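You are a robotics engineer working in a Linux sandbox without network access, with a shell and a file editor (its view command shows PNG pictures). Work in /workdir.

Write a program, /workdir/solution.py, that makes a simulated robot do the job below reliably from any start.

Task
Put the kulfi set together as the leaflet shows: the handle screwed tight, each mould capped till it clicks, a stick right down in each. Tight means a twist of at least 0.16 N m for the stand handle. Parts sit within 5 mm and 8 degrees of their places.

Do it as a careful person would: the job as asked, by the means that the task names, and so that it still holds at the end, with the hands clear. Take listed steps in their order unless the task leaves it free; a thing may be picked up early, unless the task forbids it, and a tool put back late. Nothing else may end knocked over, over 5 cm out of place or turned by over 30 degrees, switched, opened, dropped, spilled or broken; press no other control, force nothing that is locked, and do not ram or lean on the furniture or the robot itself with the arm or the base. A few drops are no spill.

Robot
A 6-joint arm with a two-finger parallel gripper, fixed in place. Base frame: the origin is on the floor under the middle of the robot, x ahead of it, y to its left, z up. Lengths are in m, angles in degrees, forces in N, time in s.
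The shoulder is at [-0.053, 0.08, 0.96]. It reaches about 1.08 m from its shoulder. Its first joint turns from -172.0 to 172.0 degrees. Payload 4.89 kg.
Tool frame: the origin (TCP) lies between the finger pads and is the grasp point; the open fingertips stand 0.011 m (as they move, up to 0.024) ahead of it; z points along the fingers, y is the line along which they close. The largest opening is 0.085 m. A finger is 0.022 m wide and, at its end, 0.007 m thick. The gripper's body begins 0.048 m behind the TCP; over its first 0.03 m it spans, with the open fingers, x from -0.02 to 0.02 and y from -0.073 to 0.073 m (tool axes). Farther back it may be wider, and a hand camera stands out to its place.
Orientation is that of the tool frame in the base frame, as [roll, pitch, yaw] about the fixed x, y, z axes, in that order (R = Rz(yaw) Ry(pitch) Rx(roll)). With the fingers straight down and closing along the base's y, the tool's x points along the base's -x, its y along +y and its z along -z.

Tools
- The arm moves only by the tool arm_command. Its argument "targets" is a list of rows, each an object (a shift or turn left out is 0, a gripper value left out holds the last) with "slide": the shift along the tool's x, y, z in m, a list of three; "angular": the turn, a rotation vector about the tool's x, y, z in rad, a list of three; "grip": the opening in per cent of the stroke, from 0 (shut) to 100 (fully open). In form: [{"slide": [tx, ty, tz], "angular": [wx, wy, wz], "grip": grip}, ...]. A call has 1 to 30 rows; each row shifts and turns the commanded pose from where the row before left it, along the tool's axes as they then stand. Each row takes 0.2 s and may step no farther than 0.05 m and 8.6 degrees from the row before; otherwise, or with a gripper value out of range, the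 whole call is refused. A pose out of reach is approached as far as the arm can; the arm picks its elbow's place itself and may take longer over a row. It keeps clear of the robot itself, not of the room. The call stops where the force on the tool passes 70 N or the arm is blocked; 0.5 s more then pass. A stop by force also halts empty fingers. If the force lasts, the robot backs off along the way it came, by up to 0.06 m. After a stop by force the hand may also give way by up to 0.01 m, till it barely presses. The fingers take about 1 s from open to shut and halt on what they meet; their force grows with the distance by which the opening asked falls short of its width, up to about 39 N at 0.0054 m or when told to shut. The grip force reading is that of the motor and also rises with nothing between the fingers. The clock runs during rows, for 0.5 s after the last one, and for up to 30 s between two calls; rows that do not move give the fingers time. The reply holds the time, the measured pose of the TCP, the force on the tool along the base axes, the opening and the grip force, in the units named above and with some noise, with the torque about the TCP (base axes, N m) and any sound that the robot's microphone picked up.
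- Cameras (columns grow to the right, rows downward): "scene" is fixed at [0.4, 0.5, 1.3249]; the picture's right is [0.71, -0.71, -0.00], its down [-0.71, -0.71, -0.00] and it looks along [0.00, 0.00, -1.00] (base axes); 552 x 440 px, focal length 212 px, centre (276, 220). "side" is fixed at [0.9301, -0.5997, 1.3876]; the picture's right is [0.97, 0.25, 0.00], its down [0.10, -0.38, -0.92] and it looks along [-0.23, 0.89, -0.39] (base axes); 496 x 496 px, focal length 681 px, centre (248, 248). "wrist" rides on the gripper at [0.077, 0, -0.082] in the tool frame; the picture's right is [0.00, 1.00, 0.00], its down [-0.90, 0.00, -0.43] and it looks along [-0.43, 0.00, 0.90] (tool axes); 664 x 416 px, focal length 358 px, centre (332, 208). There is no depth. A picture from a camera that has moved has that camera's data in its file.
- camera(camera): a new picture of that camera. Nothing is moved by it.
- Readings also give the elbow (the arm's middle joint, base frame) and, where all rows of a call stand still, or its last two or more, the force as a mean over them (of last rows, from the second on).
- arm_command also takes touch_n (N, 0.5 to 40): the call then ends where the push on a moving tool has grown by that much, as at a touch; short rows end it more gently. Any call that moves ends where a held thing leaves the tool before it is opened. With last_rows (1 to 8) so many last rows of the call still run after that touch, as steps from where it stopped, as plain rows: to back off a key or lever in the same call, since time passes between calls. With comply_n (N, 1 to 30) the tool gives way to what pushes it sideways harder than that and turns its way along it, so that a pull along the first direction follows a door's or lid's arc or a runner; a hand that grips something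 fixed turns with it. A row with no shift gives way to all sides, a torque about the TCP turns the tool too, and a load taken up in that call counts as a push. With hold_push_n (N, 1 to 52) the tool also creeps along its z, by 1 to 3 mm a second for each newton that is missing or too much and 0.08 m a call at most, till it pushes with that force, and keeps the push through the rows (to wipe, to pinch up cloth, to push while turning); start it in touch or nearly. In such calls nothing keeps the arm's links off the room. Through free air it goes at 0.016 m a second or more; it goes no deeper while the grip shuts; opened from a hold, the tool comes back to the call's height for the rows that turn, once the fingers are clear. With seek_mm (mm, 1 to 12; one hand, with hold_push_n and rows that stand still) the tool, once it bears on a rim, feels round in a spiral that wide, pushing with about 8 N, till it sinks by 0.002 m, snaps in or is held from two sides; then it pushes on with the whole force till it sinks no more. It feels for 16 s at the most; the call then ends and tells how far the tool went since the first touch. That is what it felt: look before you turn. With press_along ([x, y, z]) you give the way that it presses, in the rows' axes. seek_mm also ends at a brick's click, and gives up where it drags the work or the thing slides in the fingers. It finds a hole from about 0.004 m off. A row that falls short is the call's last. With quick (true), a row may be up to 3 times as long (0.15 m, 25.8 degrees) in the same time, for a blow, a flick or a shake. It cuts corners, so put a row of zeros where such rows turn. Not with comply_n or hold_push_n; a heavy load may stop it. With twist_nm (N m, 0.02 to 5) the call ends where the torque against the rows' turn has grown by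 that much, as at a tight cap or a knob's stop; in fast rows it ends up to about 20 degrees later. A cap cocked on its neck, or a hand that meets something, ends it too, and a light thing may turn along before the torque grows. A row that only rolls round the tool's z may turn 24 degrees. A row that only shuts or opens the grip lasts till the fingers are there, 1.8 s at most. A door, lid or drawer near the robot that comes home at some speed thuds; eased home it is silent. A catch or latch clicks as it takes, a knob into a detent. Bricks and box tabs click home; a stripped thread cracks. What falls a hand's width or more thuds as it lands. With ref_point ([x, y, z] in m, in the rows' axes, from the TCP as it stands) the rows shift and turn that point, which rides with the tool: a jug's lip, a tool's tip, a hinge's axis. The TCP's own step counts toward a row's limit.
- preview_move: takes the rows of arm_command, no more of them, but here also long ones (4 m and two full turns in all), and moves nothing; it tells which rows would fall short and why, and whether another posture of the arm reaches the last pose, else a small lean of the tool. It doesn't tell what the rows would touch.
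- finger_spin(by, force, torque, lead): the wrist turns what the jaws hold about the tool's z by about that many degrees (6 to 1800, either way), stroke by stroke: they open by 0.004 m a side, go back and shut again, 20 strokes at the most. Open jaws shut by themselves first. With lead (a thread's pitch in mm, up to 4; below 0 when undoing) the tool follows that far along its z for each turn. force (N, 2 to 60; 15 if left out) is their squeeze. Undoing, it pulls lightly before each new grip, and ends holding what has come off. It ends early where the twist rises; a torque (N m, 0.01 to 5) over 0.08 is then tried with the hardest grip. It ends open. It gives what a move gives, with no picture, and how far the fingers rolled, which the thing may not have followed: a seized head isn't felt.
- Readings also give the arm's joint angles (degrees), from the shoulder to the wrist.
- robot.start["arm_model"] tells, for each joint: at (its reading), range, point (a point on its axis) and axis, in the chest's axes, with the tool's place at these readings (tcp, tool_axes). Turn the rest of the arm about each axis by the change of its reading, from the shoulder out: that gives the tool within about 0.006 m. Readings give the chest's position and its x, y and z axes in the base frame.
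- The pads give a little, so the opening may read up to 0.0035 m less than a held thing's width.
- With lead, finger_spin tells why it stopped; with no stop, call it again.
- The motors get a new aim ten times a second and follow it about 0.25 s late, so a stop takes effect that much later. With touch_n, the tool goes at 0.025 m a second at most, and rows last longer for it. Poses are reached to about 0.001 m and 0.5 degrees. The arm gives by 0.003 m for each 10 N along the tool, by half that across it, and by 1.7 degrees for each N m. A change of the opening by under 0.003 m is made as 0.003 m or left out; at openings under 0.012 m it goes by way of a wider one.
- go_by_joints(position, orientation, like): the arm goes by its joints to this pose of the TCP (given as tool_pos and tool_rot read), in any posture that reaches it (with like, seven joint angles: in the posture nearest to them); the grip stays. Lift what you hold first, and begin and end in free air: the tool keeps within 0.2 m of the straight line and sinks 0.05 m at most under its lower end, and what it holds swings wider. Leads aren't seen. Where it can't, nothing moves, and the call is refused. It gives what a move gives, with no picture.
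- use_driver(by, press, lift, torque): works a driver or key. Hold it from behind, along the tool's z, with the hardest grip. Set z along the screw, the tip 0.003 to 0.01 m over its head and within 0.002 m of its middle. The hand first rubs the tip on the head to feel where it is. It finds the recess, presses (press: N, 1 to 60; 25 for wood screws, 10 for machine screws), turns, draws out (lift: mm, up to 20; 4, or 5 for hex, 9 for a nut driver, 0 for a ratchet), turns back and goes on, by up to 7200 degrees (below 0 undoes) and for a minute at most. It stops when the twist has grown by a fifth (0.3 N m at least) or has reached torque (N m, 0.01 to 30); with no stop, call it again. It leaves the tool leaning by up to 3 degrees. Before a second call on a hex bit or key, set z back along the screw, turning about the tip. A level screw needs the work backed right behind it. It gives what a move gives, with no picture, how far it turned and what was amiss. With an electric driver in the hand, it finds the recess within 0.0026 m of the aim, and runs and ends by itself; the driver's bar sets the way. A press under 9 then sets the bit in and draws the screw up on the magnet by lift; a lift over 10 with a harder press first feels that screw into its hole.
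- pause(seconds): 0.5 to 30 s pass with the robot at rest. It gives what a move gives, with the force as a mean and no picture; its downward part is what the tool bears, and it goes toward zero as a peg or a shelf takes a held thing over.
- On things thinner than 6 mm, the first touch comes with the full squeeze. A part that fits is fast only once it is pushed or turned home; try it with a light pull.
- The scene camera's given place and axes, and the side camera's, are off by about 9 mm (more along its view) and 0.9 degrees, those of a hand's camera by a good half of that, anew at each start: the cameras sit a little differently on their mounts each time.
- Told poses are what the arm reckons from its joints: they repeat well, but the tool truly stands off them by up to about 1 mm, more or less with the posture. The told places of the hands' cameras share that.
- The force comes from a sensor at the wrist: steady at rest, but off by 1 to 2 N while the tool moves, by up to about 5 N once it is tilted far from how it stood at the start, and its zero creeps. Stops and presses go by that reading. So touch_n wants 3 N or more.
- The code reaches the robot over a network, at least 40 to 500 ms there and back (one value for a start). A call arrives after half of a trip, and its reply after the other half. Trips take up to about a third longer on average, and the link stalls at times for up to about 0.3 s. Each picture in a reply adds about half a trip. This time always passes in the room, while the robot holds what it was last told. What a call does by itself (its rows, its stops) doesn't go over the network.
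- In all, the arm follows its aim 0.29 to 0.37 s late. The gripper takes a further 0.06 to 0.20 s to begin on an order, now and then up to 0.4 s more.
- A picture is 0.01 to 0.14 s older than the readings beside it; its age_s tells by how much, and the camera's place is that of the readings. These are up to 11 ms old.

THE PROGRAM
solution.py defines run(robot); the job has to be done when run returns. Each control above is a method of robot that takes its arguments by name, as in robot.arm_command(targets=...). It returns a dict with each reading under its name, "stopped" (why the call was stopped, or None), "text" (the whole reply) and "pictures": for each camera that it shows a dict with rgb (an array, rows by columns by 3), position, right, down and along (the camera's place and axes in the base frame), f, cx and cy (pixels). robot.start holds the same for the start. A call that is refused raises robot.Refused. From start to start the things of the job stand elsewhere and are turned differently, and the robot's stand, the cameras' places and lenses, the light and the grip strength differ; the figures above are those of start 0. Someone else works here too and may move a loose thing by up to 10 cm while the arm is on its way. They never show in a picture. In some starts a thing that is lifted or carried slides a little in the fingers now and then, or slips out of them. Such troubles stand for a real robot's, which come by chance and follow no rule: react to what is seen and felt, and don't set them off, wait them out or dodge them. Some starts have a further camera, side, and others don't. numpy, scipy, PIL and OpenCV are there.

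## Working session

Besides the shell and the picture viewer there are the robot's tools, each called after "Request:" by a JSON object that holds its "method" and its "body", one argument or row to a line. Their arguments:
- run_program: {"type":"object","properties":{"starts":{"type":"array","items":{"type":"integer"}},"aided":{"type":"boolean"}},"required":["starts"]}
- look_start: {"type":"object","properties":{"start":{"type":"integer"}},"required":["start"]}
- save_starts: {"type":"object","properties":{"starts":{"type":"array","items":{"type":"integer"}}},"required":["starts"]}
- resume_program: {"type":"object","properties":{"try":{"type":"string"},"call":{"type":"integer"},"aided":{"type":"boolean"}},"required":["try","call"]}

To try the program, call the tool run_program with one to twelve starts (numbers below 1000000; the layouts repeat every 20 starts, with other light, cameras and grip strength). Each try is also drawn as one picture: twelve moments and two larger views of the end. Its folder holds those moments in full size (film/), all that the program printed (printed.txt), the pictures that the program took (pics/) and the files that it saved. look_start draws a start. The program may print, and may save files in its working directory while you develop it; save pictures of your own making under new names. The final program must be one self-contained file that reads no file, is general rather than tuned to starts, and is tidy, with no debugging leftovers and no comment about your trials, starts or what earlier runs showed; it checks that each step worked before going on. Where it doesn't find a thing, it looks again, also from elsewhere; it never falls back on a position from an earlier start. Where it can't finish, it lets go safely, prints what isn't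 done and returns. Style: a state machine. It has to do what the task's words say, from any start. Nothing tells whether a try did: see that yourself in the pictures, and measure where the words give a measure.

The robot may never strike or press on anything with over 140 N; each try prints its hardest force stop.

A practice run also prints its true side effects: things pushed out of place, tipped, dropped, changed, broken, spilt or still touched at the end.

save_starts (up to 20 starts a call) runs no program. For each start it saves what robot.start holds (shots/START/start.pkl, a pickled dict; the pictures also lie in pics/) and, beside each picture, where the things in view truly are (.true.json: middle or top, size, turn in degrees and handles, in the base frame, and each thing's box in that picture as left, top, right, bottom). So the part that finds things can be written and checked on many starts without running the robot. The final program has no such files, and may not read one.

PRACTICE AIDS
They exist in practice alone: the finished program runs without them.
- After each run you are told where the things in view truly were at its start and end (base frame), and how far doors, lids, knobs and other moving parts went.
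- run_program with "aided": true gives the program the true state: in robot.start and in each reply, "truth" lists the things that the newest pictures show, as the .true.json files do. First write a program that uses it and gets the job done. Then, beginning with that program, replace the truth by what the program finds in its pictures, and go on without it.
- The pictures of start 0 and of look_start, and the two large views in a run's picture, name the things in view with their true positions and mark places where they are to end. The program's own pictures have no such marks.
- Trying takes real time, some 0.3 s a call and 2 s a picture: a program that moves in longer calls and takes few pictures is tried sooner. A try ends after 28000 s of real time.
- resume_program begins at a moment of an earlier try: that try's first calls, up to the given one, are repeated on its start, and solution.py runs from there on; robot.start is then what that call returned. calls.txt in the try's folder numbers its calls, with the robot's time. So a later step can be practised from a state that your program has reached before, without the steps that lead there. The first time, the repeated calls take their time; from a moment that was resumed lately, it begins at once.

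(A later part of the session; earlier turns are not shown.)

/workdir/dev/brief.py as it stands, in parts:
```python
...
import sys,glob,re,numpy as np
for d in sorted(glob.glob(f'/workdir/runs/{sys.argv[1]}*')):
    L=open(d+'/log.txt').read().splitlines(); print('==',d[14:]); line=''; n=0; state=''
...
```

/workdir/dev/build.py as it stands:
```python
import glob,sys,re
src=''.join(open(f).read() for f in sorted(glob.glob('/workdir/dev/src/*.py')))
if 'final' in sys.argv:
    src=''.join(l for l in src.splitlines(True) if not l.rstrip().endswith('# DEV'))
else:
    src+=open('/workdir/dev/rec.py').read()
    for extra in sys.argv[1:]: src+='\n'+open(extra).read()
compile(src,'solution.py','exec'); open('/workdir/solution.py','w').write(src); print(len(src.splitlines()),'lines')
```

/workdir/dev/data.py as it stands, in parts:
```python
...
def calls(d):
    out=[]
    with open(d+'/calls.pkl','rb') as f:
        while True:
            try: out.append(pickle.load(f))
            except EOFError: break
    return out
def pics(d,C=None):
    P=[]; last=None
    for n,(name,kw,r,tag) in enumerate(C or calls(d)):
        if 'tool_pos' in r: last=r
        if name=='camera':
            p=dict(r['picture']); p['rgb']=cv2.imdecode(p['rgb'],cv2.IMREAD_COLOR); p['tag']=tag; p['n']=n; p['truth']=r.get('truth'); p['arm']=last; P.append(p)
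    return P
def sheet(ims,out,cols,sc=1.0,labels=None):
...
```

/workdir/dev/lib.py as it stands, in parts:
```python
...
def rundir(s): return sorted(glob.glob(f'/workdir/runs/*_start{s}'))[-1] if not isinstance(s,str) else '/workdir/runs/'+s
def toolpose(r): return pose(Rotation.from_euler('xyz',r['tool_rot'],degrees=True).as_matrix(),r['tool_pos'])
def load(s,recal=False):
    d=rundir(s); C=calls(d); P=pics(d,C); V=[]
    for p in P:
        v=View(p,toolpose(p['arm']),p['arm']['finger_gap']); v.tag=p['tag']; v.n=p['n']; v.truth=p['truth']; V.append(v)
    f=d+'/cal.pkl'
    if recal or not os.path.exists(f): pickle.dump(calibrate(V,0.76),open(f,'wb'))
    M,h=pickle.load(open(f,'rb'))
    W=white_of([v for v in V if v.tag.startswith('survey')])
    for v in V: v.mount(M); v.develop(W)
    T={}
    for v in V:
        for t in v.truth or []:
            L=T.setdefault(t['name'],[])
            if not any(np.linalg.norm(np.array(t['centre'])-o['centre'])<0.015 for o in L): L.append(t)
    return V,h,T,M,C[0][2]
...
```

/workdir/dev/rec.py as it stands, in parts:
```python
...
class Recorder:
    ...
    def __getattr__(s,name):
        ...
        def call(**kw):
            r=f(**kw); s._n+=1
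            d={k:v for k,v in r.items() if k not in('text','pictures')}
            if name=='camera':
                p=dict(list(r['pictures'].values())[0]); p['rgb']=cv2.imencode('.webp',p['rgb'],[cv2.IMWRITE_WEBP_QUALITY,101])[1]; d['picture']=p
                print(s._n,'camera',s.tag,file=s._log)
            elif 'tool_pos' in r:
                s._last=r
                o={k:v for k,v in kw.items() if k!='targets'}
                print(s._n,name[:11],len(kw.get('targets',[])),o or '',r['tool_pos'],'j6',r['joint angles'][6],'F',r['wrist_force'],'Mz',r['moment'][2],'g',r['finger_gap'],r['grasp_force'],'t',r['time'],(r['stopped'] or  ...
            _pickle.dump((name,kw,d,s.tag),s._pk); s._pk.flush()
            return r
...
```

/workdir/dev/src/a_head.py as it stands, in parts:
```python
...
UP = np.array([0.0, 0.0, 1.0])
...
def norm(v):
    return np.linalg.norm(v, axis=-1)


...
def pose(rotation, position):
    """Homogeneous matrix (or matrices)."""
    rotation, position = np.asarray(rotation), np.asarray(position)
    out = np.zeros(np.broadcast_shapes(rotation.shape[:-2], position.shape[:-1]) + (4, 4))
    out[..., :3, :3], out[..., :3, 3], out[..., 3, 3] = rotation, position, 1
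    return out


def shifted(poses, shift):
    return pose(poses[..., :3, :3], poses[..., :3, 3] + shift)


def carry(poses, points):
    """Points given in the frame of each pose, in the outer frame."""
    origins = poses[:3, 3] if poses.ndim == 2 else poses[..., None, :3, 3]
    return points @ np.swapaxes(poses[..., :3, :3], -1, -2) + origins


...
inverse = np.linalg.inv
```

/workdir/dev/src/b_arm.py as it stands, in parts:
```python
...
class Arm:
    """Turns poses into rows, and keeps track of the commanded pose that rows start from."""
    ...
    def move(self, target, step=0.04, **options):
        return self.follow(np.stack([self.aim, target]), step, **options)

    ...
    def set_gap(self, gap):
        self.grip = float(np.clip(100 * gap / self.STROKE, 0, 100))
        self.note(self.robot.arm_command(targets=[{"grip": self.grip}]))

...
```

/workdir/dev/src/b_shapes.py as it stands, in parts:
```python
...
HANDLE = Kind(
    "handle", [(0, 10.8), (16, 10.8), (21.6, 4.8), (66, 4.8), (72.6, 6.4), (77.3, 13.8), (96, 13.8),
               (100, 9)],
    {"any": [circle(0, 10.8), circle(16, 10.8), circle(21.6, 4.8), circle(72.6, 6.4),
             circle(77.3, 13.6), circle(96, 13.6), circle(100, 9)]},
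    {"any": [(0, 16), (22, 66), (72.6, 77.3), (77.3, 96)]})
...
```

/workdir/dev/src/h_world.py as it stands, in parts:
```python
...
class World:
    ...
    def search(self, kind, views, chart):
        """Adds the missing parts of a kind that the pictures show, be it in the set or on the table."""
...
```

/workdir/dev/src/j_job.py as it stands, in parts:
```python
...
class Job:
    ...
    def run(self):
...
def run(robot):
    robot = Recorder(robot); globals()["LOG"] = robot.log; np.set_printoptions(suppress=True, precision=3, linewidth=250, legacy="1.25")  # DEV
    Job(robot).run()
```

Request:
{"method": "run_program", "body": {
  "starts": [148,153,134,138,131,136],
  "aided": true
}}

```text
start 148: the program ran to its end; ended at 1280 s after 659 calls; force stops 0; side effects: none; picture: runs/015_start148/film.png
truly, at the start (base frame, m): kulfi stand middle [0.51, 0.789, 0.796], turned -23.0 degrees; mould plate middle [0.095, 0.976, 0.782], turned 148.0 degrees; kulfi mould middle [0.651, 0.444, 0.805], turned -50.0 degrees; bamboo stick middle [0.246, 0.824, 0.83], turned -36.0 degrees; kulfi mould middle [0.706, 0.49, 0.805], turned -50.0 degrees; bamboo stick middle [0.27, 0.857, 0.83], turned -36.0 degrees; kulfi mould middle [0.773, 0.517, 0.805], turned 0.0 degrees; bamboo stick middle [0.293, 0.889, 0.83], turned -36.0 degrees; kulfi mould middle [0.683, 0.36, 0.805], turned -111.0 degrees; bamboo stick middle [0.277, 0.802, 0.83], turned -36.0 degrees; kulfi mould middle [0.756, 0.419, 0.805], turned -71.0 degrees; bamboo stick middle [0.301, 0.834, 0.83], turned -36.0 degrees; kulfi mould middle [0.819, 0.469, 0.805], turned 34.0 degrees; bamboo stick middle [0.324, 0.867, 0.83], turned -36.0 degrees; stand handle middle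 [0.307, 0.942, 0.781], turned -151.0 degrees; mould cap middle [0.556, 0.559, 0.779], turned -50.0 degrees
truly, at the end (base frame, m): kulfi stand middle [0.49, 0.75, 0.796], turned -24.0 degrees; mould plate middle [0.49, 0.75, 0.811], turned 97.0 degrees; kulfi mould middle [0.497, 0.684, 0.804], turned -20.0 degrees; bamboo stick middle [0.436, 0.71, 0.833], turned -51.0 degrees; kulfi mould middle [0.482, 0.814, 0.804], turned -19.0 degrees; bamboo stick middle [0.496, 0.683, 0.833], turned -56.0 degrees; kulfi mould middle [0.429, 0.776, 0.804], turned 31.0 degrees; bamboo stick middle [0.428, 0.776, 0.833], turned -54.0 degrees; kulfi mould middle [0.437, 0.711, 0.804], turned -64.0 degrees; bamboo stick middle [0.549, 0.724, 0.833], turned -57.0 degrees; kulfi mould middle [0.55, 0.724, 0.804], turned -83.0 degrees; bamboo stick middle [0.481, 0.813, 0.834], turned -43.0 degrees; kulfi mould middle [0.543, 0.788, 0.804], turned 71.0 degrees; bamboo stick middle [0.543, 0.787, 0.833], turned -54.0 degrees; stand handle middle [0.49, 0.75, 0.87], turned -146.0 degrees; mould cap middle [0.482, 0.814, 0.845], turned -20.0 degrees
handle: the fingers met something on the way to the handle
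cap: the cap slipped out of the fingers
cap: the cap slipped out of the fingers
cap: the cap is not where it was
cap: the cap is not where it was
The kulfi set is put together.

start 153: the program ran to its end; ended at 1029 s after 482 calls; force stops 0; side effects: none; picture: runs/015_start153/film.png
truly, at the start (base frame, m): kulfi stand middle [0.407, 0.657, 0.796], turned -142.0 degrees; mould plate middle [0.031, 0.909, 0.782], turned -135.0 degrees; kulfi mould middle [0.555, 0.361, 0.805], turned -45.0 degrees; bamboo stick middle [0.151, 0.735, 0.83], turned -49.0 degrees; kulfi mould middle [0.606, 0.412, 0.805], turned -45.0 degrees; bamboo stick middle [0.181, 0.761, 0.83], turned -49.0 degrees; kulfi mould middle [0.66, 0.478, 0.805], turned 80.0 degrees; bamboo stick middle [0.211, 0.787, 0.83], turned -49.0 degrees; kulfi mould middle [0.59, 0.285, 0.805], turned -158.0 degrees; bamboo stick middle [0.176, 0.706, 0.83], turned -49.0 degrees; kulfi mould middle [0.658, 0.36, 0.805], turned -45.0 degrees; bamboo stick middle [0.206, 0.732, 0.83], turned -49.0 degrees; kulfi mould middle [0.698, 0.422, 0.805], turned -139.0 degrees; bamboo stick middle [0.236, 0.759, 0.83], turned -49.0 degrees; stand handle middle [0.251, 0.803, 0.781], turned -51.0 degrees; mould cap middle [0.433, 0.436, 0.779], turned 133.0 degrees
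truly, at the end (base frame, m): kulfi stand middle [0.407, 0.657, 0.796], turned -142.0 degrees; mould plate middle [0.408, 0.657, 0.811], turned 158.0 degrees; kulfi mould middle [0.469, 0.632, 0.804], turned 48.0 degrees; bamboo stick middle [0.355, 0.615, 0.833], turned -65.0 degrees; kulfi mould middle [0.399, 0.721, 0.804], turned -91.0 degrees; bamboo stick middle [0.415, 0.592, 0.833], turned -71.0 degrees; kulfi mould middle [0.459, 0.697, 0.804], turned 83.0 degrees; bamboo stick middle [0.468, 0.631, 0.834], turned -80.0 degrees; kulfi mould middle [0.415, 0.591, 0.804], turned -138.0 degrees; bamboo stick middle [0.347, 0.682, 0.833], turned -126.0 degrees; kulfi mould middle [0.347, 0.683, 0.804], turned -9.0 degrees; bamboo stick middle [0.399, 0.72, 0.833], turned -66.0 degrees; kulfi mould middle [0.355, 0.615, 0.804], turned 48.0 degrees; bamboo stick middle [0.459, 0.696, 0.833], turned -63.0 degrees; stand handle middle [0.407, 0.657, 0.87], turned -150.0 degrees; mould cap middle [0.469, 0.632, 0.845], turned 120.0 degrees
handle: the handle is not where it was
mould: the mould is not where it was
The kulfi set is put together.

start 134: the program ran to its end; ended at 983 s after 577 calls; force stops 0; side effects: none; picture: runs/015_start134/film.png
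truly, at the start (base frame, m): kulfi stand middle [0.412, 0.624, 0.796], turned 64.0 degrees; mould plate middle [0.157, 0.905, 0.787], turned -114.0 degrees; kulfi mould middle [0.604, 0.338, 0.805], turned -44.0 degrees; bamboo stick middle [0.198, 0.706, 0.83], turned -48.0 degrees; kulfi mould middle [0.654, 0.39, 0.805], turned -44.0 degrees; bamboo stick middle [0.228, 0.732, 0.83], turned -48.0 degrees; kulfi mould middle [0.704, 0.442, 0.805], turned -44.0 degrees; bamboo stick middle [0.257, 0.759, 0.83], turned -48.0 degrees; kulfi mould middle [0.635, 0.284, 0.805], turned 61.0 degrees; bamboo stick middle [0.223, 0.677, 0.83], turned -48.0 degrees; kulfi mould middle [0.707, 0.339, 0.805], turned -44.0 degrees; bamboo stick middle [0.253, 0.704, 0.83], turned -48.0 degrees; kulfi mould middle [0.757, 0.391, 0.805], turned -44.0 degrees; bamboo stick middle [0.283, 0.731, 0.83], turned -48.0 degrees; stand handle middle [0.295, 0.815, 0.781], turned 60.0 degrees; mould cap middle [0.472, 0.453, 0.779], turned 101.0 degrees
truly, at the end (base frame, m): kulfi stand middle [0.412, 0.624, 0.796], turned 64.0 degrees; mould plate middle [0.412, 0.624, 0.811], turned -173.0 degrees; kulfi mould middle [0.374, 0.677, 0.804], turned -32.0 degrees; bamboo stick middle [0.183, 0.761, 0.771], turned -35.0 degrees; kulfi mould middle [0.44, 0.684, 0.804], turned -26.0 degrees; bamboo stick middle [0.347, 0.618, 0.833], turned -63.0 degrees; kulfi mould middle [0.478, 0.631, 0.804], turned 97.0 degrees; bamboo stick middle [0.451, 0.571, 0.834], turned -34.0 degrees; kulfi mould middle [0.451, 0.571, 0.804], turned 135.0 degrees; bamboo stick middle [0.374, 0.677, 0.833], turned -64.0 degrees; kulfi mould middle [0.347, 0.618, 0.804], turned -19.0 degrees; bamboo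 stick middle [0.478, 0.63, 0.833], turned -61.0 degrees; kulfi mould middle [0.387, 0.563, 0.806], turned -6.0 degrees; bamboo stick middle [0.44, 0.685, 0.833], turned -55.0 degrees; stand handle middle [0.412, 0.624, 0.87], turned -132.0 degrees; mould cap middle [0.44, 0.684, 0.845], turned 119.0 degrees
stick: nothing bore the stick where it should rest
stick: the stick is not where it was
stick: the fingers did not close on the stick as they should
stick: the stick slipped out of the fingers
stick: the stick slipped out of the fingers
stick: the stick slipped out of the fingers
stick: the stick slipped out of the fingers
stick: the stick slipped out of the fingers
Not done: stick

start 138: the program ran to its end; ended at 950 s after 495 calls; force stops 0; side effects: none; picture: runs/015_start138/film.png
truly, at the start (base frame, m): kulfi stand middle [0.48, 0.657, 0.796], turned -50.0 degrees; mould plate middle [0.12, 0.838, 0.784], turned 176.0 degrees; kulfi mould middle [0.623, 0.286, 0.805], turned -43.0 degrees; bamboo stick middle [0.222, 0.66, 0.83], turned -46.0 degrees; kulfi mould middle [0.672, 0.339, 0.805], turned -43.0 degrees; bamboo stick middle [0.25, 0.687, 0.83], turned -46.0 degrees; kulfi mould middle [0.721, 0.392, 0.805], turned -43.0 degrees; bamboo stick middle [0.279, 0.715, 0.83], turned -46.0 degrees; kulfi mould middle [0.665, 0.221, 0.805], turned 165.0 degrees; bamboo stick middle [0.248, 0.632, 0.83], turned -46.0 degrees; kulfi mould middle [0.767, 0.277, 0.805], turned -103.0 degrees; bamboo stick middle [0.277, 0.66, 0.83], turned -46.0 degrees; kulfi mould middle [0.86, 0.364, 0.776], turned 146.0 degrees; bamboo stick middle [0.306, 0.687, 0.83], turned -46.0 degrees; stand handle middle [0.316, 0.738,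 0.781], turned 125.0 degrees; mould cap middle [0.514, 0.387, 0.779], turned -43.0 degrees
truly, at the end (base frame, m): kulfi stand middle [0.482, 0.655, 0.796], turned -50.0 degrees; mould plate middle [0.482, 0.655, 0.811], turned 70.0 degrees; kulfi mould middle [0.439, 0.704, 0.804], turned -50.0 degrees; bamboo stick middle [0.458, 0.593, 0.833], turned -64.0 degrees; kulfi mould middle [0.545, 0.666, 0.804], turned 88.0 degrees; bamboo stick middle [0.523, 0.604, 0.833], turned -111.0 degrees; kulfi mould middle [0.504, 0.716, 0.804], turned -134.0 degrees; bamboo stick middle [0.439, 0.704, 0.833], turned -19.0 degrees; kulfi mould middle [0.524, 0.604, 0.804], turned 170.0 degrees; bamboo stick middle [0.417, 0.643, 0.833], turned -101.0 degrees; kulfi mould middle [0.417, 0.643, 0.804], turned -105.0 degrees; bamboo stick middle [0.545, 0.667, 0.833], turned -61.0 degrees; kulfi mould middle [0.459, 0.593, 0.804], turned -40.0 degrees; bamboo stick middle [0.504, 0.715, 0.833], turned -60.0 degrees; stand handle middle [0.482, 0.655, 0.87], turned -103.0 degrees; mould cap middle [0.439, 0.704, 0.845], turned 23.0 degrees
handle: the handle is not where it was
The kulfi set is put together.

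start 131: the program ran to its end; ended at 825 s after 417 calls; force stops 0; side effects: none; picture: runs/015_start131/film.png
truly, at the start (base frame, m): kulfi stand middle [0.52, 0.577, 0.796], turned 60.0 degrees; mould plate middle [0.228, 0.815, 0.787], turned -50.0 degrees; kulfi mould middle [0.669, 0.251, 0.805], turned -44.0 degrees; bamboo stick middle [0.233, 0.646, 0.83], turned -44.0 degrees; kulfi mould middle [0.728, 0.31, 0.805], turned 153.0 degrees; bamboo stick middle [0.261, 0.675, 0.83], turned -44.0 degrees; kulfi mould middle [0.768, 0.356, 0.805], turned -44.0 degrees; bamboo stick middle [0.289, 0.704, 0.83], turned -44.0 degrees; kulfi mould middle [0.722, 0.2, 0.805], turned -44.0 degrees; bamboo stick middle [0.261, 0.619, 0.83], turned -44.0 degrees; kulfi mould middle [0.772, 0.252, 0.805], turned -44.0 degrees; bamboo stick middle [0.289, 0.648, 0.83], turned -44.0 degrees; kulfi mould middle [0.895, 0.272, 0.776], turned 40.0 degrees; bamboo stick middle [0.316, 0.677, 0.83], turned -44.0 degrees; stand handle middle [0.343, 0.719, 0.781], turned -32.0 degrees; mould cap middle [0.562, 0.354, 0.779], turned -44.0 degrees
truly, at the end (base frame, m): kulfi stand middle [0.52, 0.577, 0.796], turned 61.0 degrees; mould plate middle [0.52, 0.577, 0.811], turned -59.0 degrees; kulfi mould middle [0.487, 0.632, 0.804], turned -36.0 degrees; bamboo stick middle [0.488, 0.519, 0.833], turned -72.0 degrees; kulfi mould middle [0.585, 0.578, 0.804], turned -67.0 degrees; bamboo stick middle [0.453, 0.574, 0.833], turned -65.0 degrees; kulfi mould middle [0.552, 0.635, 0.804], turned -41.0 degrees; bamboo stick middle [0.554, 0.52, 0.833], turned -33.0 degrees; kulfi mould middle [0.488, 0.519, 0.804], turned 11.0 degrees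; bamboo stick middle [0.487, 0.631, 0.833], turned -69.0 degrees; kulfi mould middle [0.554, 0.519, 0.804], turned 34.0 degrees; bamboo stick middle [0.585, 0.578, 0.833], turned -69.0 degrees; kulfi mould middle [0.453, 0.575, 0.804], turned -17.0 degrees; bamboo stick middle [0.551, 0.634, 0.834], turned -61.0 degrees; stand handle middle [0.52, 0.577, 0.87], turned -172.0 degrees; mould cap middle [0.487, 0.632, 0.845], turned 17.0 degrees
The kulfi set is put together.

start 136: the program ran to its end; ended at 847 s after 451 calls; force stops 0; side effects: none; picture: runs/015_start136/film.png
truly, at the start (base frame, m): kulfi stand middle [0.584, 0.679, 0.796], turned -32.0 degrees; mould plate middle [0.312, 0.904, 0.787], turned -59.0 degrees; kulfi mould middle [0.749, 0.312, 0.805], turned -46.0 degrees; bamboo stick middle [0.337, 0.707, 0.83], turned -47.0 degrees; kulfi mould middle [0.801, 0.363, 0.805], turned -46.0 degrees; bamboo stick middle [0.367, 0.734, 0.83], turned -47.0 degrees; kulfi mould middle [0.852, 0.413, 0.805], turned -46.0 degrees; bamboo stick middle [0.396, 0.761, 0.83], turned -47.0 degrees; kulfi mould middle [0.779, 0.248, 0.805], turned 161.0 degrees; bamboo stick middle [0.363, 0.679, 0.83], turned -47.0 degrees; kulfi mould middle [0.858, 0.321, 0.805], turned -149.0 degrees; bamboo stick middle [0.392, 0.706, 0.83], turned -47.0 degrees; kulfi mould middle [0.904, 0.36, 0.805], turned -46.0 degrees; bamboo stick middle [0.422, 0.734, 0.83], turned -47.0 degrees; stand handle middle [0.432, 0.794, 0.781], turned -29.0 degrees; mould cap middle [0.591, 0.431, 0.776], turned 11.0 degrees
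truly, at the end (base frame, m): kulfi stand middle [0.585, 0.678, 0.796], turned -32.0 degrees; mould plate middle [0.584, 0.678, 0.811], turned -93.0 degrees; kulfi mould middle [0.53, 0.714, 0.804], turned -16.0 degrees; bamboo stick middle [0.526, 0.648, 0.833], turned -62.0 degrees; kulfi mould middle [0.582, 0.613, 0.804], turned -9.0 degrees; bamboo stick middle [0.583, 0.613, 0.833], turned -67.0 degrees; kulfi mould middle [0.587, 0.743, 0.804], turned 4.0 degrees; bamboo stick middle [0.638, 0.642, 0.834], turned -105.0 degrees; kulfi mould middle [0.527, 0.648, 0.804], turned -164.0 degrees; bamboo stick middle [0.529, 0.713, 0.833], turned -122.0 degrees; kulfi mould middle [0.639, 0.642, 0.804], turned -161.0 degrees; bamboo stick middle [0.643, 0.707, 0.834], turned -63.0 degrees; kulfi mould middle [0.643, 0.707, 0.804], turned -13.0 degrees; bamboo stick middle [0.587, 0.742, 0.833], turned -15.0 degrees; stand handle middle [0.585, 0.678, 0.87], turned -20.0 degrees; mould cap middle [0.639, 0.642, 0.845], turned 24.0 degrees
The kulfi set is put together.
```

```bash
cd /workdir/dev; cat > b2.py <<'E'
"only the unusual lines of brief"
import subprocess,sys,re
for l in subprocess.run([sys.executable,'/workdir/dev/brief.py',sys.argv[1]],capture_output=True,text=True).stdout.splitlines():
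    odd=re.search(r'==|SETBACK|RECOVER|SURVEY|!!|\?|mm|dg| R-?\d|untouched|sN|HANDLE|CHECK|CLICK| L\S+ L|L[2-9]|L\d\d|@| [a-z]{2}[0-3]?\d[ /]|H[0-3]\d',l+' ')
    if odd: print(l[:int(sys.argv[2]) if len(sys.argv)>2 else 260])
E
python b2.py 015
```

```text
== 015_start131
0 SURVEY h0.7606 [stand 1:24] pl3/2 [plate 1:32] [handle 1:13@88] [mould 6:25,24,21,20,20,7@84] [cap 6:19,17,15,14,14,11] [stick 6:18,15,14,11,11,9]
46 PLATE c1.2 s0 w32 p0 t0>0 pl68 pl69 H63 ? L-0.1 pl64
63 HANDLE ha46/3 c4.1 s0 w10 p75 t22>75 ha47 ha42 H51 pl72 L3.1 ha51
169 MOULD c0.8 s5 w42 p5 t5>5 mo77 mo66 H69/3mm pl64 L0.2 mo72
407 CHECK
== 015_start134
0 SURVEY h0.7592 [stand 1:19] pl3/2 [plate 1:23] [handle 1:5@89] [mould 6:20,19,19,18,17,16] [cap 6:17,17,16,16,15,15] [stick 6:19,18,14,12,12,11]
63 HANDLE ha38/4 c6.9 s0 w10 p75 t26>75 ha54 ha54 H50 pl66 L8.1 L8.1 L0.3 ha42
121 MOULD c0.9 s1 w42 p5 t5>5 mo74 mo72 H81/2mm pl63 L-0.1 mo79
168 MOULD c0.8 s4 w42 p5 t5>5 mo74 mo74 H55/2mm pl57 L-0.0 mo60
394 STICK c0.8 s5 w7 p0 t0>0 st59 st56 H66/6mm/3dg ca56 L85.4 L85.4 L85.1 L85.1 L85.0 L85.0 L73.9 L73.2 L72.4 L71.1 L69.7 L58.9 L58.0 L18.8 L16.8 L13.9 L5.9 L-4.2untouched <SETBACK nothing bore the stick where it should rest>
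434 RECOVER H12
450 STICK c0.8 s5 w7 p5 t5>5 st11 <SETBACK the stick is not where it was>
453 RECOVER [stick 1:30@90]
462 STICK st70 c3.7 s5 w7 p70 t21>70 st77 st76 <SETBACK the fingers did not close on the stick as they should>
475 RECOVER [stick 1:35@90]
483 STICK st74 c3.8 s5 w7 p75 t15>75 st82 st78 !!494:topped in row 3: the held thing left the tool; the commanded pose is now the measured one  <SETBACK the stick slipped out of the fingers>
494 RECOVER [stick 1:35@90]
501 STICK st73 c3.8 s5 w7 p75 t15>75 st84 st79 !!514:topped in row 3: the held thing left the tool; the commanded pose is now the measured one  <SETBACK the stick slipped out of the fingers>
514 RECOVER [stick 1:35@90]
521 STICK st74 c4.8 s5 w7 p75 t15>75 st76/2 st72 !!534:topped in row 3: the held thing left the tool; the commanded pose is now the measured one  <SETBACK the stick slipped out of the fingers>
534 RECOVER [stick 1:36@90]
543 STICK st74 c4.9 s5 w7 p70 t20>70 st75/2 st71 !!556:topped in row 3: the held thing left the tool; the commanded pose is now the measured one  <SETBACK the stick slipped out of the fingers>
556 RECOVER [stick 1:35@90]
563 STICK st73 c4.5 s5 w7 p65 t26>65 st75 st71 !!575:topped in row 3: the held thing left the tool; the commanded pose is now the measured one  <SETBACK the stick slipped out of the fingers>
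== 015_start136
0 SURVEY h0.7599 [stand 1:19] pl4 [plate 1:22] [handle 1:10@90] [mould 6:11,10,10,9,7,6] [cap 6:14,14,12,12,12,11] [stick 6:11,10,8,8,6,1]
61 HANDLE ha41/2 c10.1 sN w22 p115 t29>27 ha38 ha44 H54/4dg L-0.0
83 HANDLE ha39/2 c2.7 s0 w10 p45 t42>45 ha42 ha32 H55 pl63 L0.3 ha52
136 MOULD c2.8 s5 w42 p5 t6>5 mo65/2 mo62 H70/3mm pl57 L-0.0 mo69
152 MOULD c2.8 s3 w42 p5 t5>5 mo67/2 mo63 H74/3mm pl60 L0.2 mo73
285 CAP c0.8 s3 w16 p0 t4>0 ca65 ca60 H43 mo70 L3.5 snap18 ca56
440 CHECK st68/2
== 015_start138
0 SURVEY h0.7581 [stand 1:25] pl3/8 [plate 1:28] [handle 1:10@89] [mould 6:26,24,24,23,22,15@84] [cap 6:21,19,18,17,17,16] [stick 6:20,19,16,16,13,12]
66 HANDLE ha44/5 c9.0 sN w0 p80 t19>19 ha41 ha42
81 HANDLE ha23/10 c3.3 s0 w10 p70 t18>70 ha15/7 <SETBACK the handle is not where it was>
90 RECOVER [handle 1:14@88]
98 HANDLE ha42 c3.4 s0 w10 p70 t19>70 ha42 ha44 H51 pl71/2 L6.7 L6.0 L7.0 L7.8 L8.0 L8.2 L7.3 L7.9 L7.9 L8.3 L8.1 L8.1 L8.1 L7.9 L7.6 L8.0 L8.2 L0.3 ha44/2
484 CHECK
== 015_start148
0 SURVEY h0.7600 [stand 1:26] pl4/6 [plate 1:27] [handle 1:] [mould 6:25,24,24,23,23,21] [cap 6:18,18,17,16,13,13] [stick 6:19,16,16,12,12,12]
89 SURVEY ha15/2 [handle 1:22@87]
140 HANDLE ha59 c19.8 sN w0 p120 t33>33 ha50 ha47
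155 HANDLE ha22/10 c9.1 sN w10 p120 t33>32 ha26/6 R19 <SETBACK the fingers met something on the way to the handle>
167 RECOVER [handle 1:19@87]
176 HANDLE ha53 c8.5 sN w10 p105 t18>17 ha53 ha49 H65 L0.0
196 HANDLE ha50 c2.7 s0 w10 p50 t38>50 ha39 ha45 H46 pl75 L0.4 ha54
329 CAP c2.0 s2 w16 p10 t8>10 ca71 ca63 !!338:topped in row 3: the held thing left the tool; the commanded pose is now the measured one  <SETBACK the cap slipped out of the fingers>
338 RECOVER ca22/5 ca18/4 ca21/3 ca22/5 [cap 1:19]
424 CAP c0.8 s5 w16 p0 t1>0 ca73 ca62 !!434:ed in row 5: the held thing left the tool; the commanded pose is now the measured one thud <SETBACK the cap slipped out of the fingers>
434 RECOVER ca22/5 ca19/5 [cap 1:37,30]
442 CAP ca9/5 <SETBACK the cap is not where it was>
448 RECOVER st40 ca20/5 ca23/4 [cap 1:25]
456 CAP ca19/6 <SETBACK the cap is not where it was>
462 RECOVER ca27/5 [cap 1:]
490 SURVEY ca22/5 [cap 1:15]
584 STICK c1.0 s0 w7 p15 t15>15 st51 st49/2 H68/3mm ca60 L-0.3 st61
648 CHECK st75/2
== 015_start153
0 SURVEY h0.7595 [stand 1:19] pl4 [plate 1:25] [handle 1:14@88] [mould 6:22,21,21,20,20,18] [cap 6:18,18,17,17,16,15] [stick 6:16,15,15,14,14,8]
68 HANDLE ha47/4 c10.1 sN w0 p90 t18>18 ha36 ha41
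83 HANDLE ha10/7 <SETBACK the handle is not where it was>
88 RECOVER ha12/2 [handle 1:22@85]
95 HANDLE ha47 c9.0 sN w22 p85 t6>3 ha51 ha59 H52 L0.8
117 HANDLE ha41/2 c2.6 s0 w28 p60 t28>60 ha43 ha41 H49 pl69 L0.3 ha50
198 MOULD c0.8 s4 w42 p5 t5>5 mo7/5 <SETBACK the mould is not where it was>
201 RECOVER mo10 mo18 [mould 1:12@85]
408 STICK c0.8 s1 w7 p0 t0>0 st53 st51 H65/2mm ca59 L-1.5 st62
472 CHECK
```

```bash
cd /workdir/dev; export OMP_NUM_THREADS=1 OPENBLAS_NUM_THREADS=1; cat > tr.py <<'E'
"truth of the named thing nearest to the tool over a call range: tr.py run a b name[,name]"
from lib import *
d=glob.glob(f'/workdir/runs/{sys.argv[1]}*')[0]; C=calls(d); a,b=int(sys.argv[2]),int(sys.argv[3]); names=sys.argv[4].split(',')
p=None
for n in range(0,b+1):
    name,kw,r,tag=C[n]; p=r.get('tool_pos',p)
    if n<a: continue
    out=[]
    for x in names:
        T=[t for t in r.get('truth') or [] if t['name'].endswith(x)]
        if T: t=min(T,key=lambda t:norm(np.array(t['centre'])-p+[0,0,.05])); out.append(f"{x} {t['centre']} t{t.get('tilt')}")
    print(n,name[:3],*[str(r.get(k,'')).replace(' ','') for k in('tool_pos','wrist_force','finger_gap','grasp_force')],*out)
E
python tr.py 015_start134 400 450 stick
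cat > pv.py <<'E'
"pictures of a run: pv.py run n,n,.. cols scale"
from lib import *
d=glob.glob(f'/workdir/runs/{sys.argv[1]}*')[0]; P={p['n']:p for p in pics(d)}
ns=[n for n in eval(sys.argv[2]) if n in P]; sheet([P[n]['rgb'] for n in ns],'/workdir/v/s.png',int(sys.argv[3]),float(sys.argv[4]),ns)
E
python pv.py 015_start134 '[*range(398,454),*range(488,495)]' 4 0.7
```

```text
400 arm [0.1987,0.7076,0.8963] [0.4,0.2,-0.6] 0.0068 28.8 stick [0.198, 0.706, 0.83] t0
401 arm [0.1987,0.7069,0.9311] [0.1,-0.2,-1.3] 0.0068 29.2 stick [0.198, 0.705, 0.865] t0
402 arm [0.1986,0.7072,0.9997] [0.3,-0.2,-1.4] 0.0068 29.0 stick [0.198, 0.705, 0.934] t0
403 arm [0.3862,0.5655,0.9993] [-0.4,-0.2,-0.6] 0.0068 28.9 stick [0.385, 0.564, 0.933] t0
404 cam     stick [0.385, 0.564, 0.933] t0
405 arm [0.3853,0.5656,0.9909] [-0.4,0.1,-0.8] 0.0068 29.1 stick [0.387, 0.567, 0.925] t4
406 arm [0.3853,0.5657,0.9845] [0.3,0.1,0.3] 0.0068 29.7 stick [0.387, 0.567, 0.919] t4
407 arm [0.386,0.5651,0.9872] [-0.2,0.0,-1.4] 0.0068 29.1 stick [0.388, 0.566, 0.921] t4
408 arm [0.3871,0.5645,0.9845] [0.3,0.8,-0.4] 0.0068 28.8 stick [0.389, 0.566, 0.919] t4
409 arm [0.3847,0.5663,0.9873] [0.7,-0.1,-0.4] 0.0068 28.7 stick [0.387, 0.567, 0.922] t4
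410 arm [0.385,0.5664,0.9842] [0.5,-0.1,-0.1] 0.0068 29.2 stick [0.387, 0.568, 0.919] t4
411 arm [0.3849,0.5665,0.9874] [0.4,0.4,-1.5] 0.0068 28.6 stick [0.387, 0.568, 0.922] t4
412 arm [0.3853,0.5668,0.9842] [0.1,-0.2,-0.2] 0.0068 29.3 stick [0.387, 0.568, 0.919] t4
413 arm [0.3834,0.5646,0.9872] [0.4,0.2,-1.6] 0.0068 29.3 stick [0.385, 0.566, 0.922] t4
414 arm [0.3835,0.5648,0.9841] [0.0,0.8,0.0] 0.0068 28.8 stick [0.385, 0.567, 0.919] t4
415 arm [0.3843,0.5641,0.9868] [0.0,0.6,-0.8] 0.0068 29.4 stick [0.386, 0.566, 0.922] t4
416 arm [0.3841,0.5641,0.9841] [0.2,0.6,-0.2] 0.0068 29.2 stick [0.387, 0.566, 0.919] t5
417 arm [0.3864,0.5638,0.9866] [-0.8,0.1,-1.0] 0.0068 29.2 stick [0.389, 0.566, 0.921] t5
418 arm [0.3865,0.564,0.973] [0.3,0.1,-0.6] 0.0068 29.2 stick [0.39, 0.566, 0.908] t6
419 arm [0.3863,0.5635,0.9723] [0.4,0.0,-0.6] 0.0068 29.7 stick [0.39, 0.566, 0.908] t7
420 arm [0.388,0.5652,0.9756] [0.2,0.0,-1.0] 0.0068 29.7 stick [0.391, 0.568, 0.911] t6
421 arm [0.3881,0.5653,0.9715] [-0.2,0.4,-0.4] 0.0068 29.2 stick [0.392, 0.569, 0.907] t8
422 arm [0.3883,0.5656,0.9702] [-0.2,0.0,0.6] 0.0068 29.2 stick [0.394, 0.57, 0.906] t10
423 arm [0.3868,0.5667,0.973] [0.4,0.7,-1.0] 0.0068 29.1 stick [0.391, 0.571, 0.909] t9
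424 arm [0.3867,0.5666,0.9688] [0.0,0.3,-1.5] 0.0068 29.1 stick [0.394, 0.574, 0.906] t15
425 arm [0.3872,0.5667,0.958] [0.2,0.6,-1.4] 0.0068 29.5 stick [0.397, 0.577, 0.896] t20
426 arm [0.3857,0.567,0.9608] [0.0,0.1,-1.2] 0.0068 29.0 stick [0.396, 0.576, 0.899] t19
427 arm [0.3863,0.5673,0.9571] [0.5,0.8,-0.7] 0.0068 29.2 stick [0.396, 0.577, 0.895] t20
428 arm [0.3867,0.5674,0.9179] [-0.3,0.1,-0.9] 0.0068 28.8 stick [0.403, 0.583, 0.861] t32
429 arm [0.3855,0.5675,0.9222] [0.0,0.2,-1.5] 0.0068 29.1 stick [0.401, 0.584, 0.865] t33
430 arm [0.3857,0.5679,0.9159] [0.2,0.1,-1.1] 0.0068 29.3 stick [0.402, 0.585, 0.859] t34
431 arm [0.3849,0.5669,0.913] [0.1,0.3,-1.5] 0.0068 29.3 stick [0.405, 0.587, 0.861] t42
432 arm [0.3846,0.5682,0.9161] [-0.3,0.2,-1.0] 0.0068 29.1 stick [0.405, 0.588, 0.864] t42
433 arm [0.3845,0.5681,0.905] [0.0,0.1,-0.6] 0.0068 29.9 stick [0.405, 0.588, 0.854] t43
434 arm [0.384,0.5681,0.8949] [-0.3,1.7,6.5] 0.0068 29.3 stick [0.407, 0.592, 0.849] t52
435 arm [0.3834,0.5677,0.9015] [0.1,0.1,-0.6] 0.0068 29.1 stick [0.406, 0.591, 0.855] t52
436 arm [0.3831,0.5676,1.0072] [0.5,0.5,-1.0] 0.0068 29.1 stick [0.406, 0.591, 0.96] t52
437 arm [0.1984,0.7074,1.0073] [0.1,1.1,-1.0] 0.0068 29.2 stick [0.212, 0.737, 0.961] t51
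438 arm [0.1985,0.7078,0.9472] [-0.4,0.3,-1.0] 0.0068 29.8 stick [0.212, 0.737, 0.901] t51
439 cam     stick [0.212, 0.737, 0.901] t51
440 arm [0.1981,0.7083,0.8376] [-0.6,-0.1,-1.2] 0.0068 29.7 stick [0.214, 0.743, 0.799] t65
441 arm [0.1989,0.7077,0.8378] [0.0,-0.4,-1.2] 0.0167 0.0 stick [0.187, 0.757, 0.771] t90
442 arm [0.1976,0.7063,0.8827] [-0.1,0.3,-1.1] 0.0167 0.1 stick [0.187, 0.757, 0.771] t90
443 arm [0.1978,0.7061,0.9598] [-0.3,0.2,-1.6] 0.0167 0.2 stick [0.187, 0.757, 0.771] t90
444 arm [0.3642,0.5762,0.9608] [0.3,0.6,-1.2] 0.0167 0.1 stick [0.347, 0.618, 0.833] t0
445 cam     stick [0.347, 0.618, 0.833] t0
446 arm [0.3701,0.5517,0.9603] [-0.2,0.5,-1.4] 0.0167 0.1 stick [0.347, 0.618, 0.833] t0
447 arm [0.37,0.5518,0.9603] [-0.3,0.8,-1.2] 0.0167 0.0 stick [0.347, 0.618, 0.833] t0
448 cam     stick [0.347, 0.618, 0.833] t0
449 arm [0.3948,0.5486,0.96] [-1.0,0.0,-1.4] 0.0167 0.0 stick [0.451, 0.571, 0.834] t1
450 cam     stick [0.451, 0.571, 0.834] t1
```

View /workdir/v/s.png

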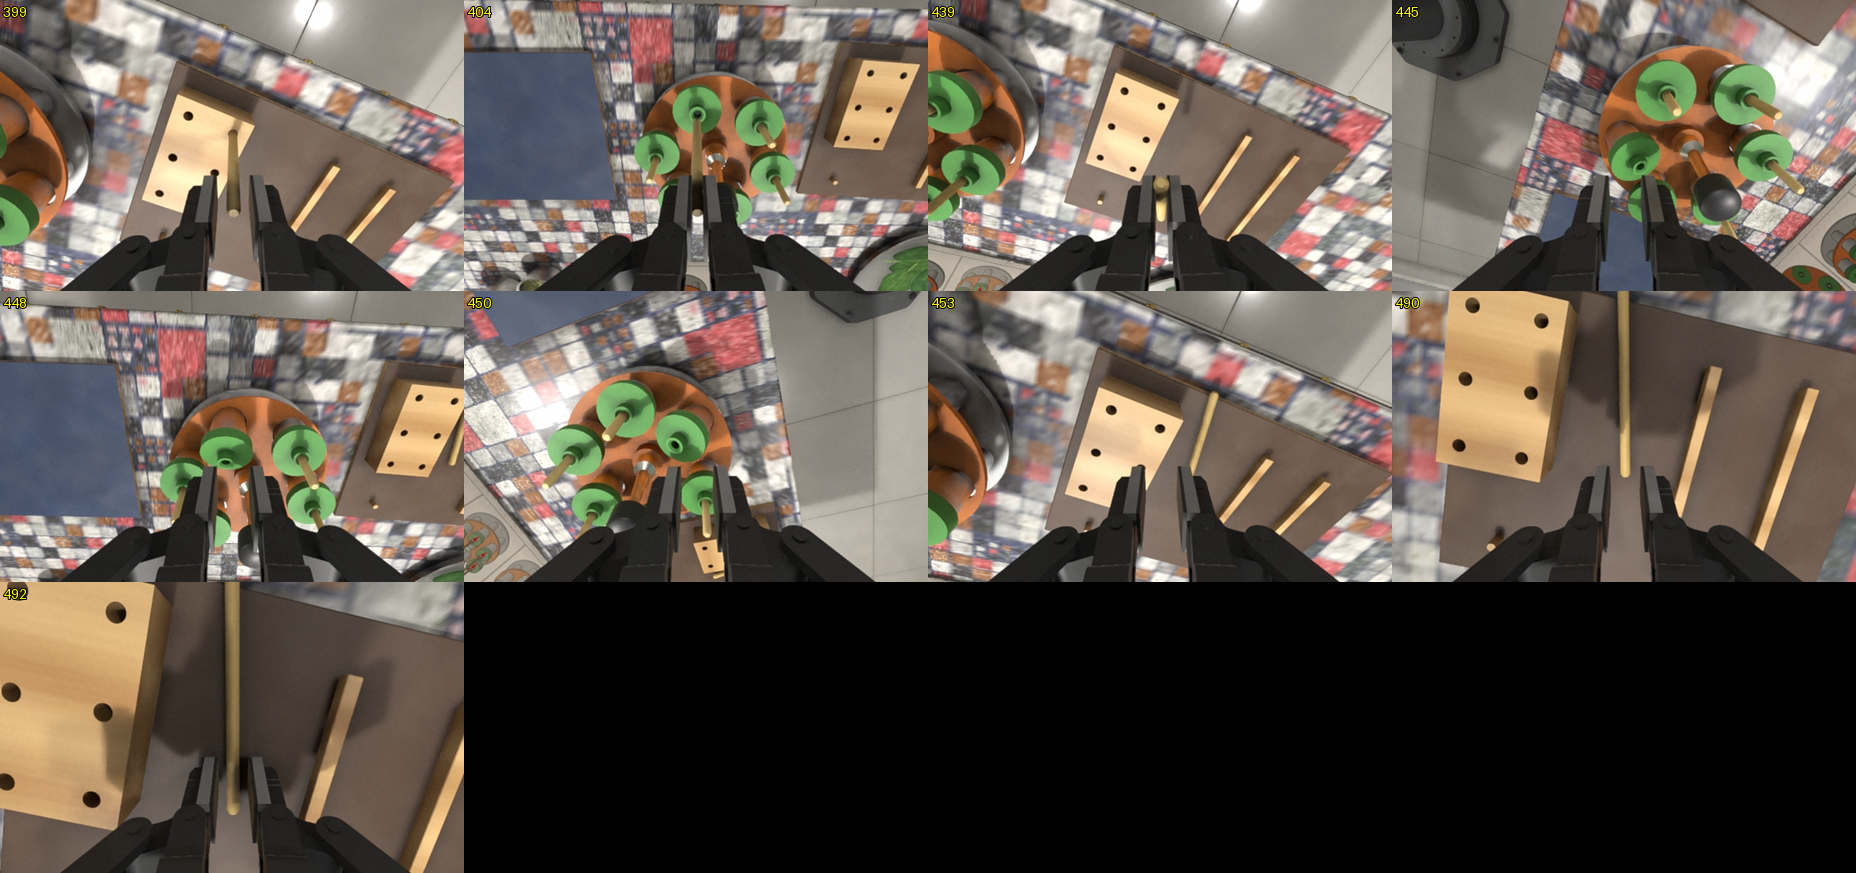

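```bash
cd /workdir/dev; export OMP_NUM_THREADS=1 OPENBLAS_NUM_THREADS=1; cat > slides.py <<'E'
from lib import *
for d in sorted(sum((glob.glob(f'/workdir/runs/{a}*') for a in sys.argv[1:]),[])):
    C=calls(d); ref=None; out=[]
    for n,(name,kw,r,tag) in enumerate(C):
        if name!='arm_command' or not r.get('truth'): continue
        if kw['targets'][-1].get('grip')!=0: ref=None; continue
        P=toolpose(r)
        if ref is None:
            if r['finger_gap']<0.003 or 'touch_n' in kw: continue
            T=[t for t in r['truth']]
            w={7:'stick',16:'cap',41:'mould',31:'plate',27:'handle',10:'handle',21:'handle',48:'cap'}; nm=w[min(w,key=lambda k:abs(k-r['finger_gap']*1000))]
            T=[t for t in T if t['name'].endswith(nm)]
            if not T: ref=False; continue
            t=min(T,key=lambda t:norm(np.array(t['centre'])-carry(P,UP*.05)))
            ref=(nm,carry(inverse(P),np.array(t['centre']))) if norm(np.array(t['centre'])-P[:3,3])<.1 else False; continue
        if not ref or 'touch_n' in kw:
            ref=False; continue
        T=[t for t in r['truth'] if t['name'].endswith(ref[0])]
        if not T: continue
        t=min(T,key=lambda t:norm(np.array(t['centre'])-carry(P,ref[1]))); q=carry(inverse(P),np.array(t['centre']))
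        if norm(q-ref[1])>0.0017: out.append(f"{n}:{ref[0]}{np.round((q-ref[1])*1000).astype(int)}t{t.get('tilt')}"); ref=(ref[0],q)
    print(d[14:],*out)
E
python slides.py 011 012 013 015; grep -A2 '^404 ' ../runs/015_start134/log.txt;  python tr.py 015_start134 490 495 stick; grep -A1 -E '^(468|469|470|471|472|473|474) ' ../runs/015_start134/log.txt | cut -c1-150
```

```text
011_start120 281:cap[ 2  0 20]t0 282:cap[ 17   1 157]t0 283:cap[ 223 -161  -18]t0 284:cap[ -4   0 -45]t0 286:cap[ -5   0 -53]t0
012_start122
013_start125 85:handle[-2  1  1]t0
013_start128
013_start133
013_start140 303:cap[ 2  0 20]t0 304:cap[ 15   2 159]t0 305:cap[ 225 -170  -19]t0 306:cap[ -3   0 -45]t0 308:cap[ -5   1 -53]t0
015_start131 228:cap[ 0  0 20]t0 229:cap[  2  -1 113]t0 230:cap[  85 -144    0]t0 232:cap[  0   0 -53]t0
015_start134 130:mould[1 2 0]t1 494:stick[-5  0 17]t90 495:stick[-38   0 139]t90 496:stick[  9 -35  -4]t90 498:stick[18 47  0]t90 500:stick[-38  33   0]t90 502:stick[ 22 -43 -62]t90 504:stick[ 1 -2 -1]t90 507:stick[16  1 10]t90 514:stick[-5 -1 17]t90 515:stick[-38   0 140]t90 516:stick[  9 -35  -5]t90 518:stick[20 46  0]t90 520:stick[-37  33   0]t90 522:stick[ 21 -43 -62]t90 527:stick[-26   0  10]t90 534:stick[ 5  0 18]t90 535:stick[ 36   0 140]t90 536:stick[-21  45  -4]t90 538:stick[ 40 -35   0]t90 541:stick[-19 -48  -1]t90 544:stick[  2  37 -63]t90 549:stick[-10  -4  10]t90 556:stick[ 6  0 18]t90 557:stick[ 61  -7 131]t90 558:stick[-50  52   0]t90 560:stick[ 41 -34  -1]t90 562:stick[-19 -50   0]t90 564:stick[  1  36 -63]t90 566:stick[0 2 0]t90 568:stick[-25  -7   4]t90 575:stick[-7 -1 18]t90 576:stick[-131 -202  151]t0 577:stick[-43 -43  43]t1
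015_start136 75:handle[-1 -1  2]t90 76:handle[-1  0  2]t92
015_start138 199:mould[-2  0  0]t0 300:cap[ 0  0 19]t0 301:cap[  3  -1 115]t0 302:cap[ 150 -157   -1]t0 304:cap[ -1   1 -54]t0
015_start148 337:cap[-3  0 20]t0 338:cap[-16   0 102]t0 339:cap[-5  0 30]t0 340:cap[-45 -67  -9]t0 343:cap[52 70  0]t0 345:cap[-49  72   0]t0 347:cap[ 89 -67 -16]t0 354:cap[ 4  0 20]t0 355:cap[ 22   1 112]t0 356:cap[ 107 -147  -20]t0 358:cap[-11   1 -49]t0
015_start153
404 camera 
   # held stick 0.631849994594227 0.6558262807565647 [6.105 0.508 0.059] [-2.517  1.412 -0.114]
   # refit cap 5 1 0.5583074807363353 [-0.056  0.23   0.014] [-0.005 -0.042  0.   ]
490 cam     stick [0.183, 0.761, 0.771] t90
491 arm [0.2076,0.7977,0.7961] [0.3,0.1,-0.8] 0.016 0.0 stick [0.183, 0.761, 0.771] t90
492 cam     stick [0.183, 0.761, 0.771] t90
493 arm [0.2078,0.7977,0.798] [-0.2,-0.2,2.7] 0.0053 27.0 stick [0.183, 0.761, 0.771] t90
494 arm [0.2078,0.7974,0.8157] [-0.6,-0.3,-1.3] 0.0 24.6 stick [0.183, 0.761, 0.771] t90
495 arm [0.2071,0.7972,0.96] [-0.7,0.1,-2.1] 0.0 24.7 stick [0.183, 0.761, 0.771] t90
468 arm_command 8  [0.2265, 0.803, 0.898] j6 8.5 F [-0.5, 0.0, -0.9] Mz 0.01 g 0.0167 0.0 t 811.1  
469 arm_command 3  [0.2265, 0.8029, 0.8386] j6 8.6 F [-0.5, 0.4, -1.2] Mz 0.02 g 0.0167 0.0 t 812.4  
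470 camera 
   # refit stick None 1 0.7723801496600764 [-0.032 -0.366  0.075] [-0.03   0.078  0.001]
471 arm_command 11 {'touch_n': 4} [0.2138, 0.7923, 0.7966] j6 9.1 F [0.0, 0.2, -0.6] Mz 0.0 g 0.0167 0.0 t 815.5  
   # reached stick [-0.465 -0.281  0.137]
472 camera 
   # refit stick None 1 0.7633557525767228 [-0.027 -0.524 -0.044] [ 0.021 -0.035  0.   ]
473 arm_command 1  [0.2148, 0.7929, 0.8003] j6 8.6 F [1.0, -1.1, 6.7] Mz -0.03 g 0.0 19.8 t 817.0  
474 arm_command 1  [0.2149, 0.7926, 0.7997] j6 8.6 F [0.0, 0.4, -1.4] Mz 0.01 g 0.016 0.0 t 818.7  
475 arm_command 4  [0.2266, 0.8025, 0.8383] j6 8.1 F [-0.3, 0.1, -1.6] Mz -0.01 g 0.016 0.1 t 820.2  
```

```bash
cd /workdir/dev; cat > x1.py <<'E'
def run(robot):
    arm=Arm(robot); arm.grip=100*0.016/0.085
    def st(tag):
        T=[t for t in arm.reply.get('truth',[]) if 'stick' in t['name'] and t['centre'][2]<0.82]
        print(tag,np.round(arm.pose[:3,3],4),arm.force,arm.gap,arm.reply['grasp_force'],[(t['centre'],t.get('tilt')) for t in T],(arm.stopped or '')[:30])
    home=arm.aim
    for extra,gap in ((0,0.016),(-0.001,0.016),(0.001,0.016),(0,0.013)):
        arm.set_gap(gap); arm.move(home,0.01)
        arm.move(shifted(home,-0.012*UP),0.001,touch_n=3); st('touch')
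        arm.move(shifted(arm.aim,extra*UP),0.005); st('set')
        arm.set_gap(0); st('shut')
        low=arm.aim
        arm.move(shifted(low,0.012*UP),0.003); st('up')
        arm.move(low,0.003); arm.set_gap(gap)
E
python build.py x1.py
```

```text
1968 lines
```

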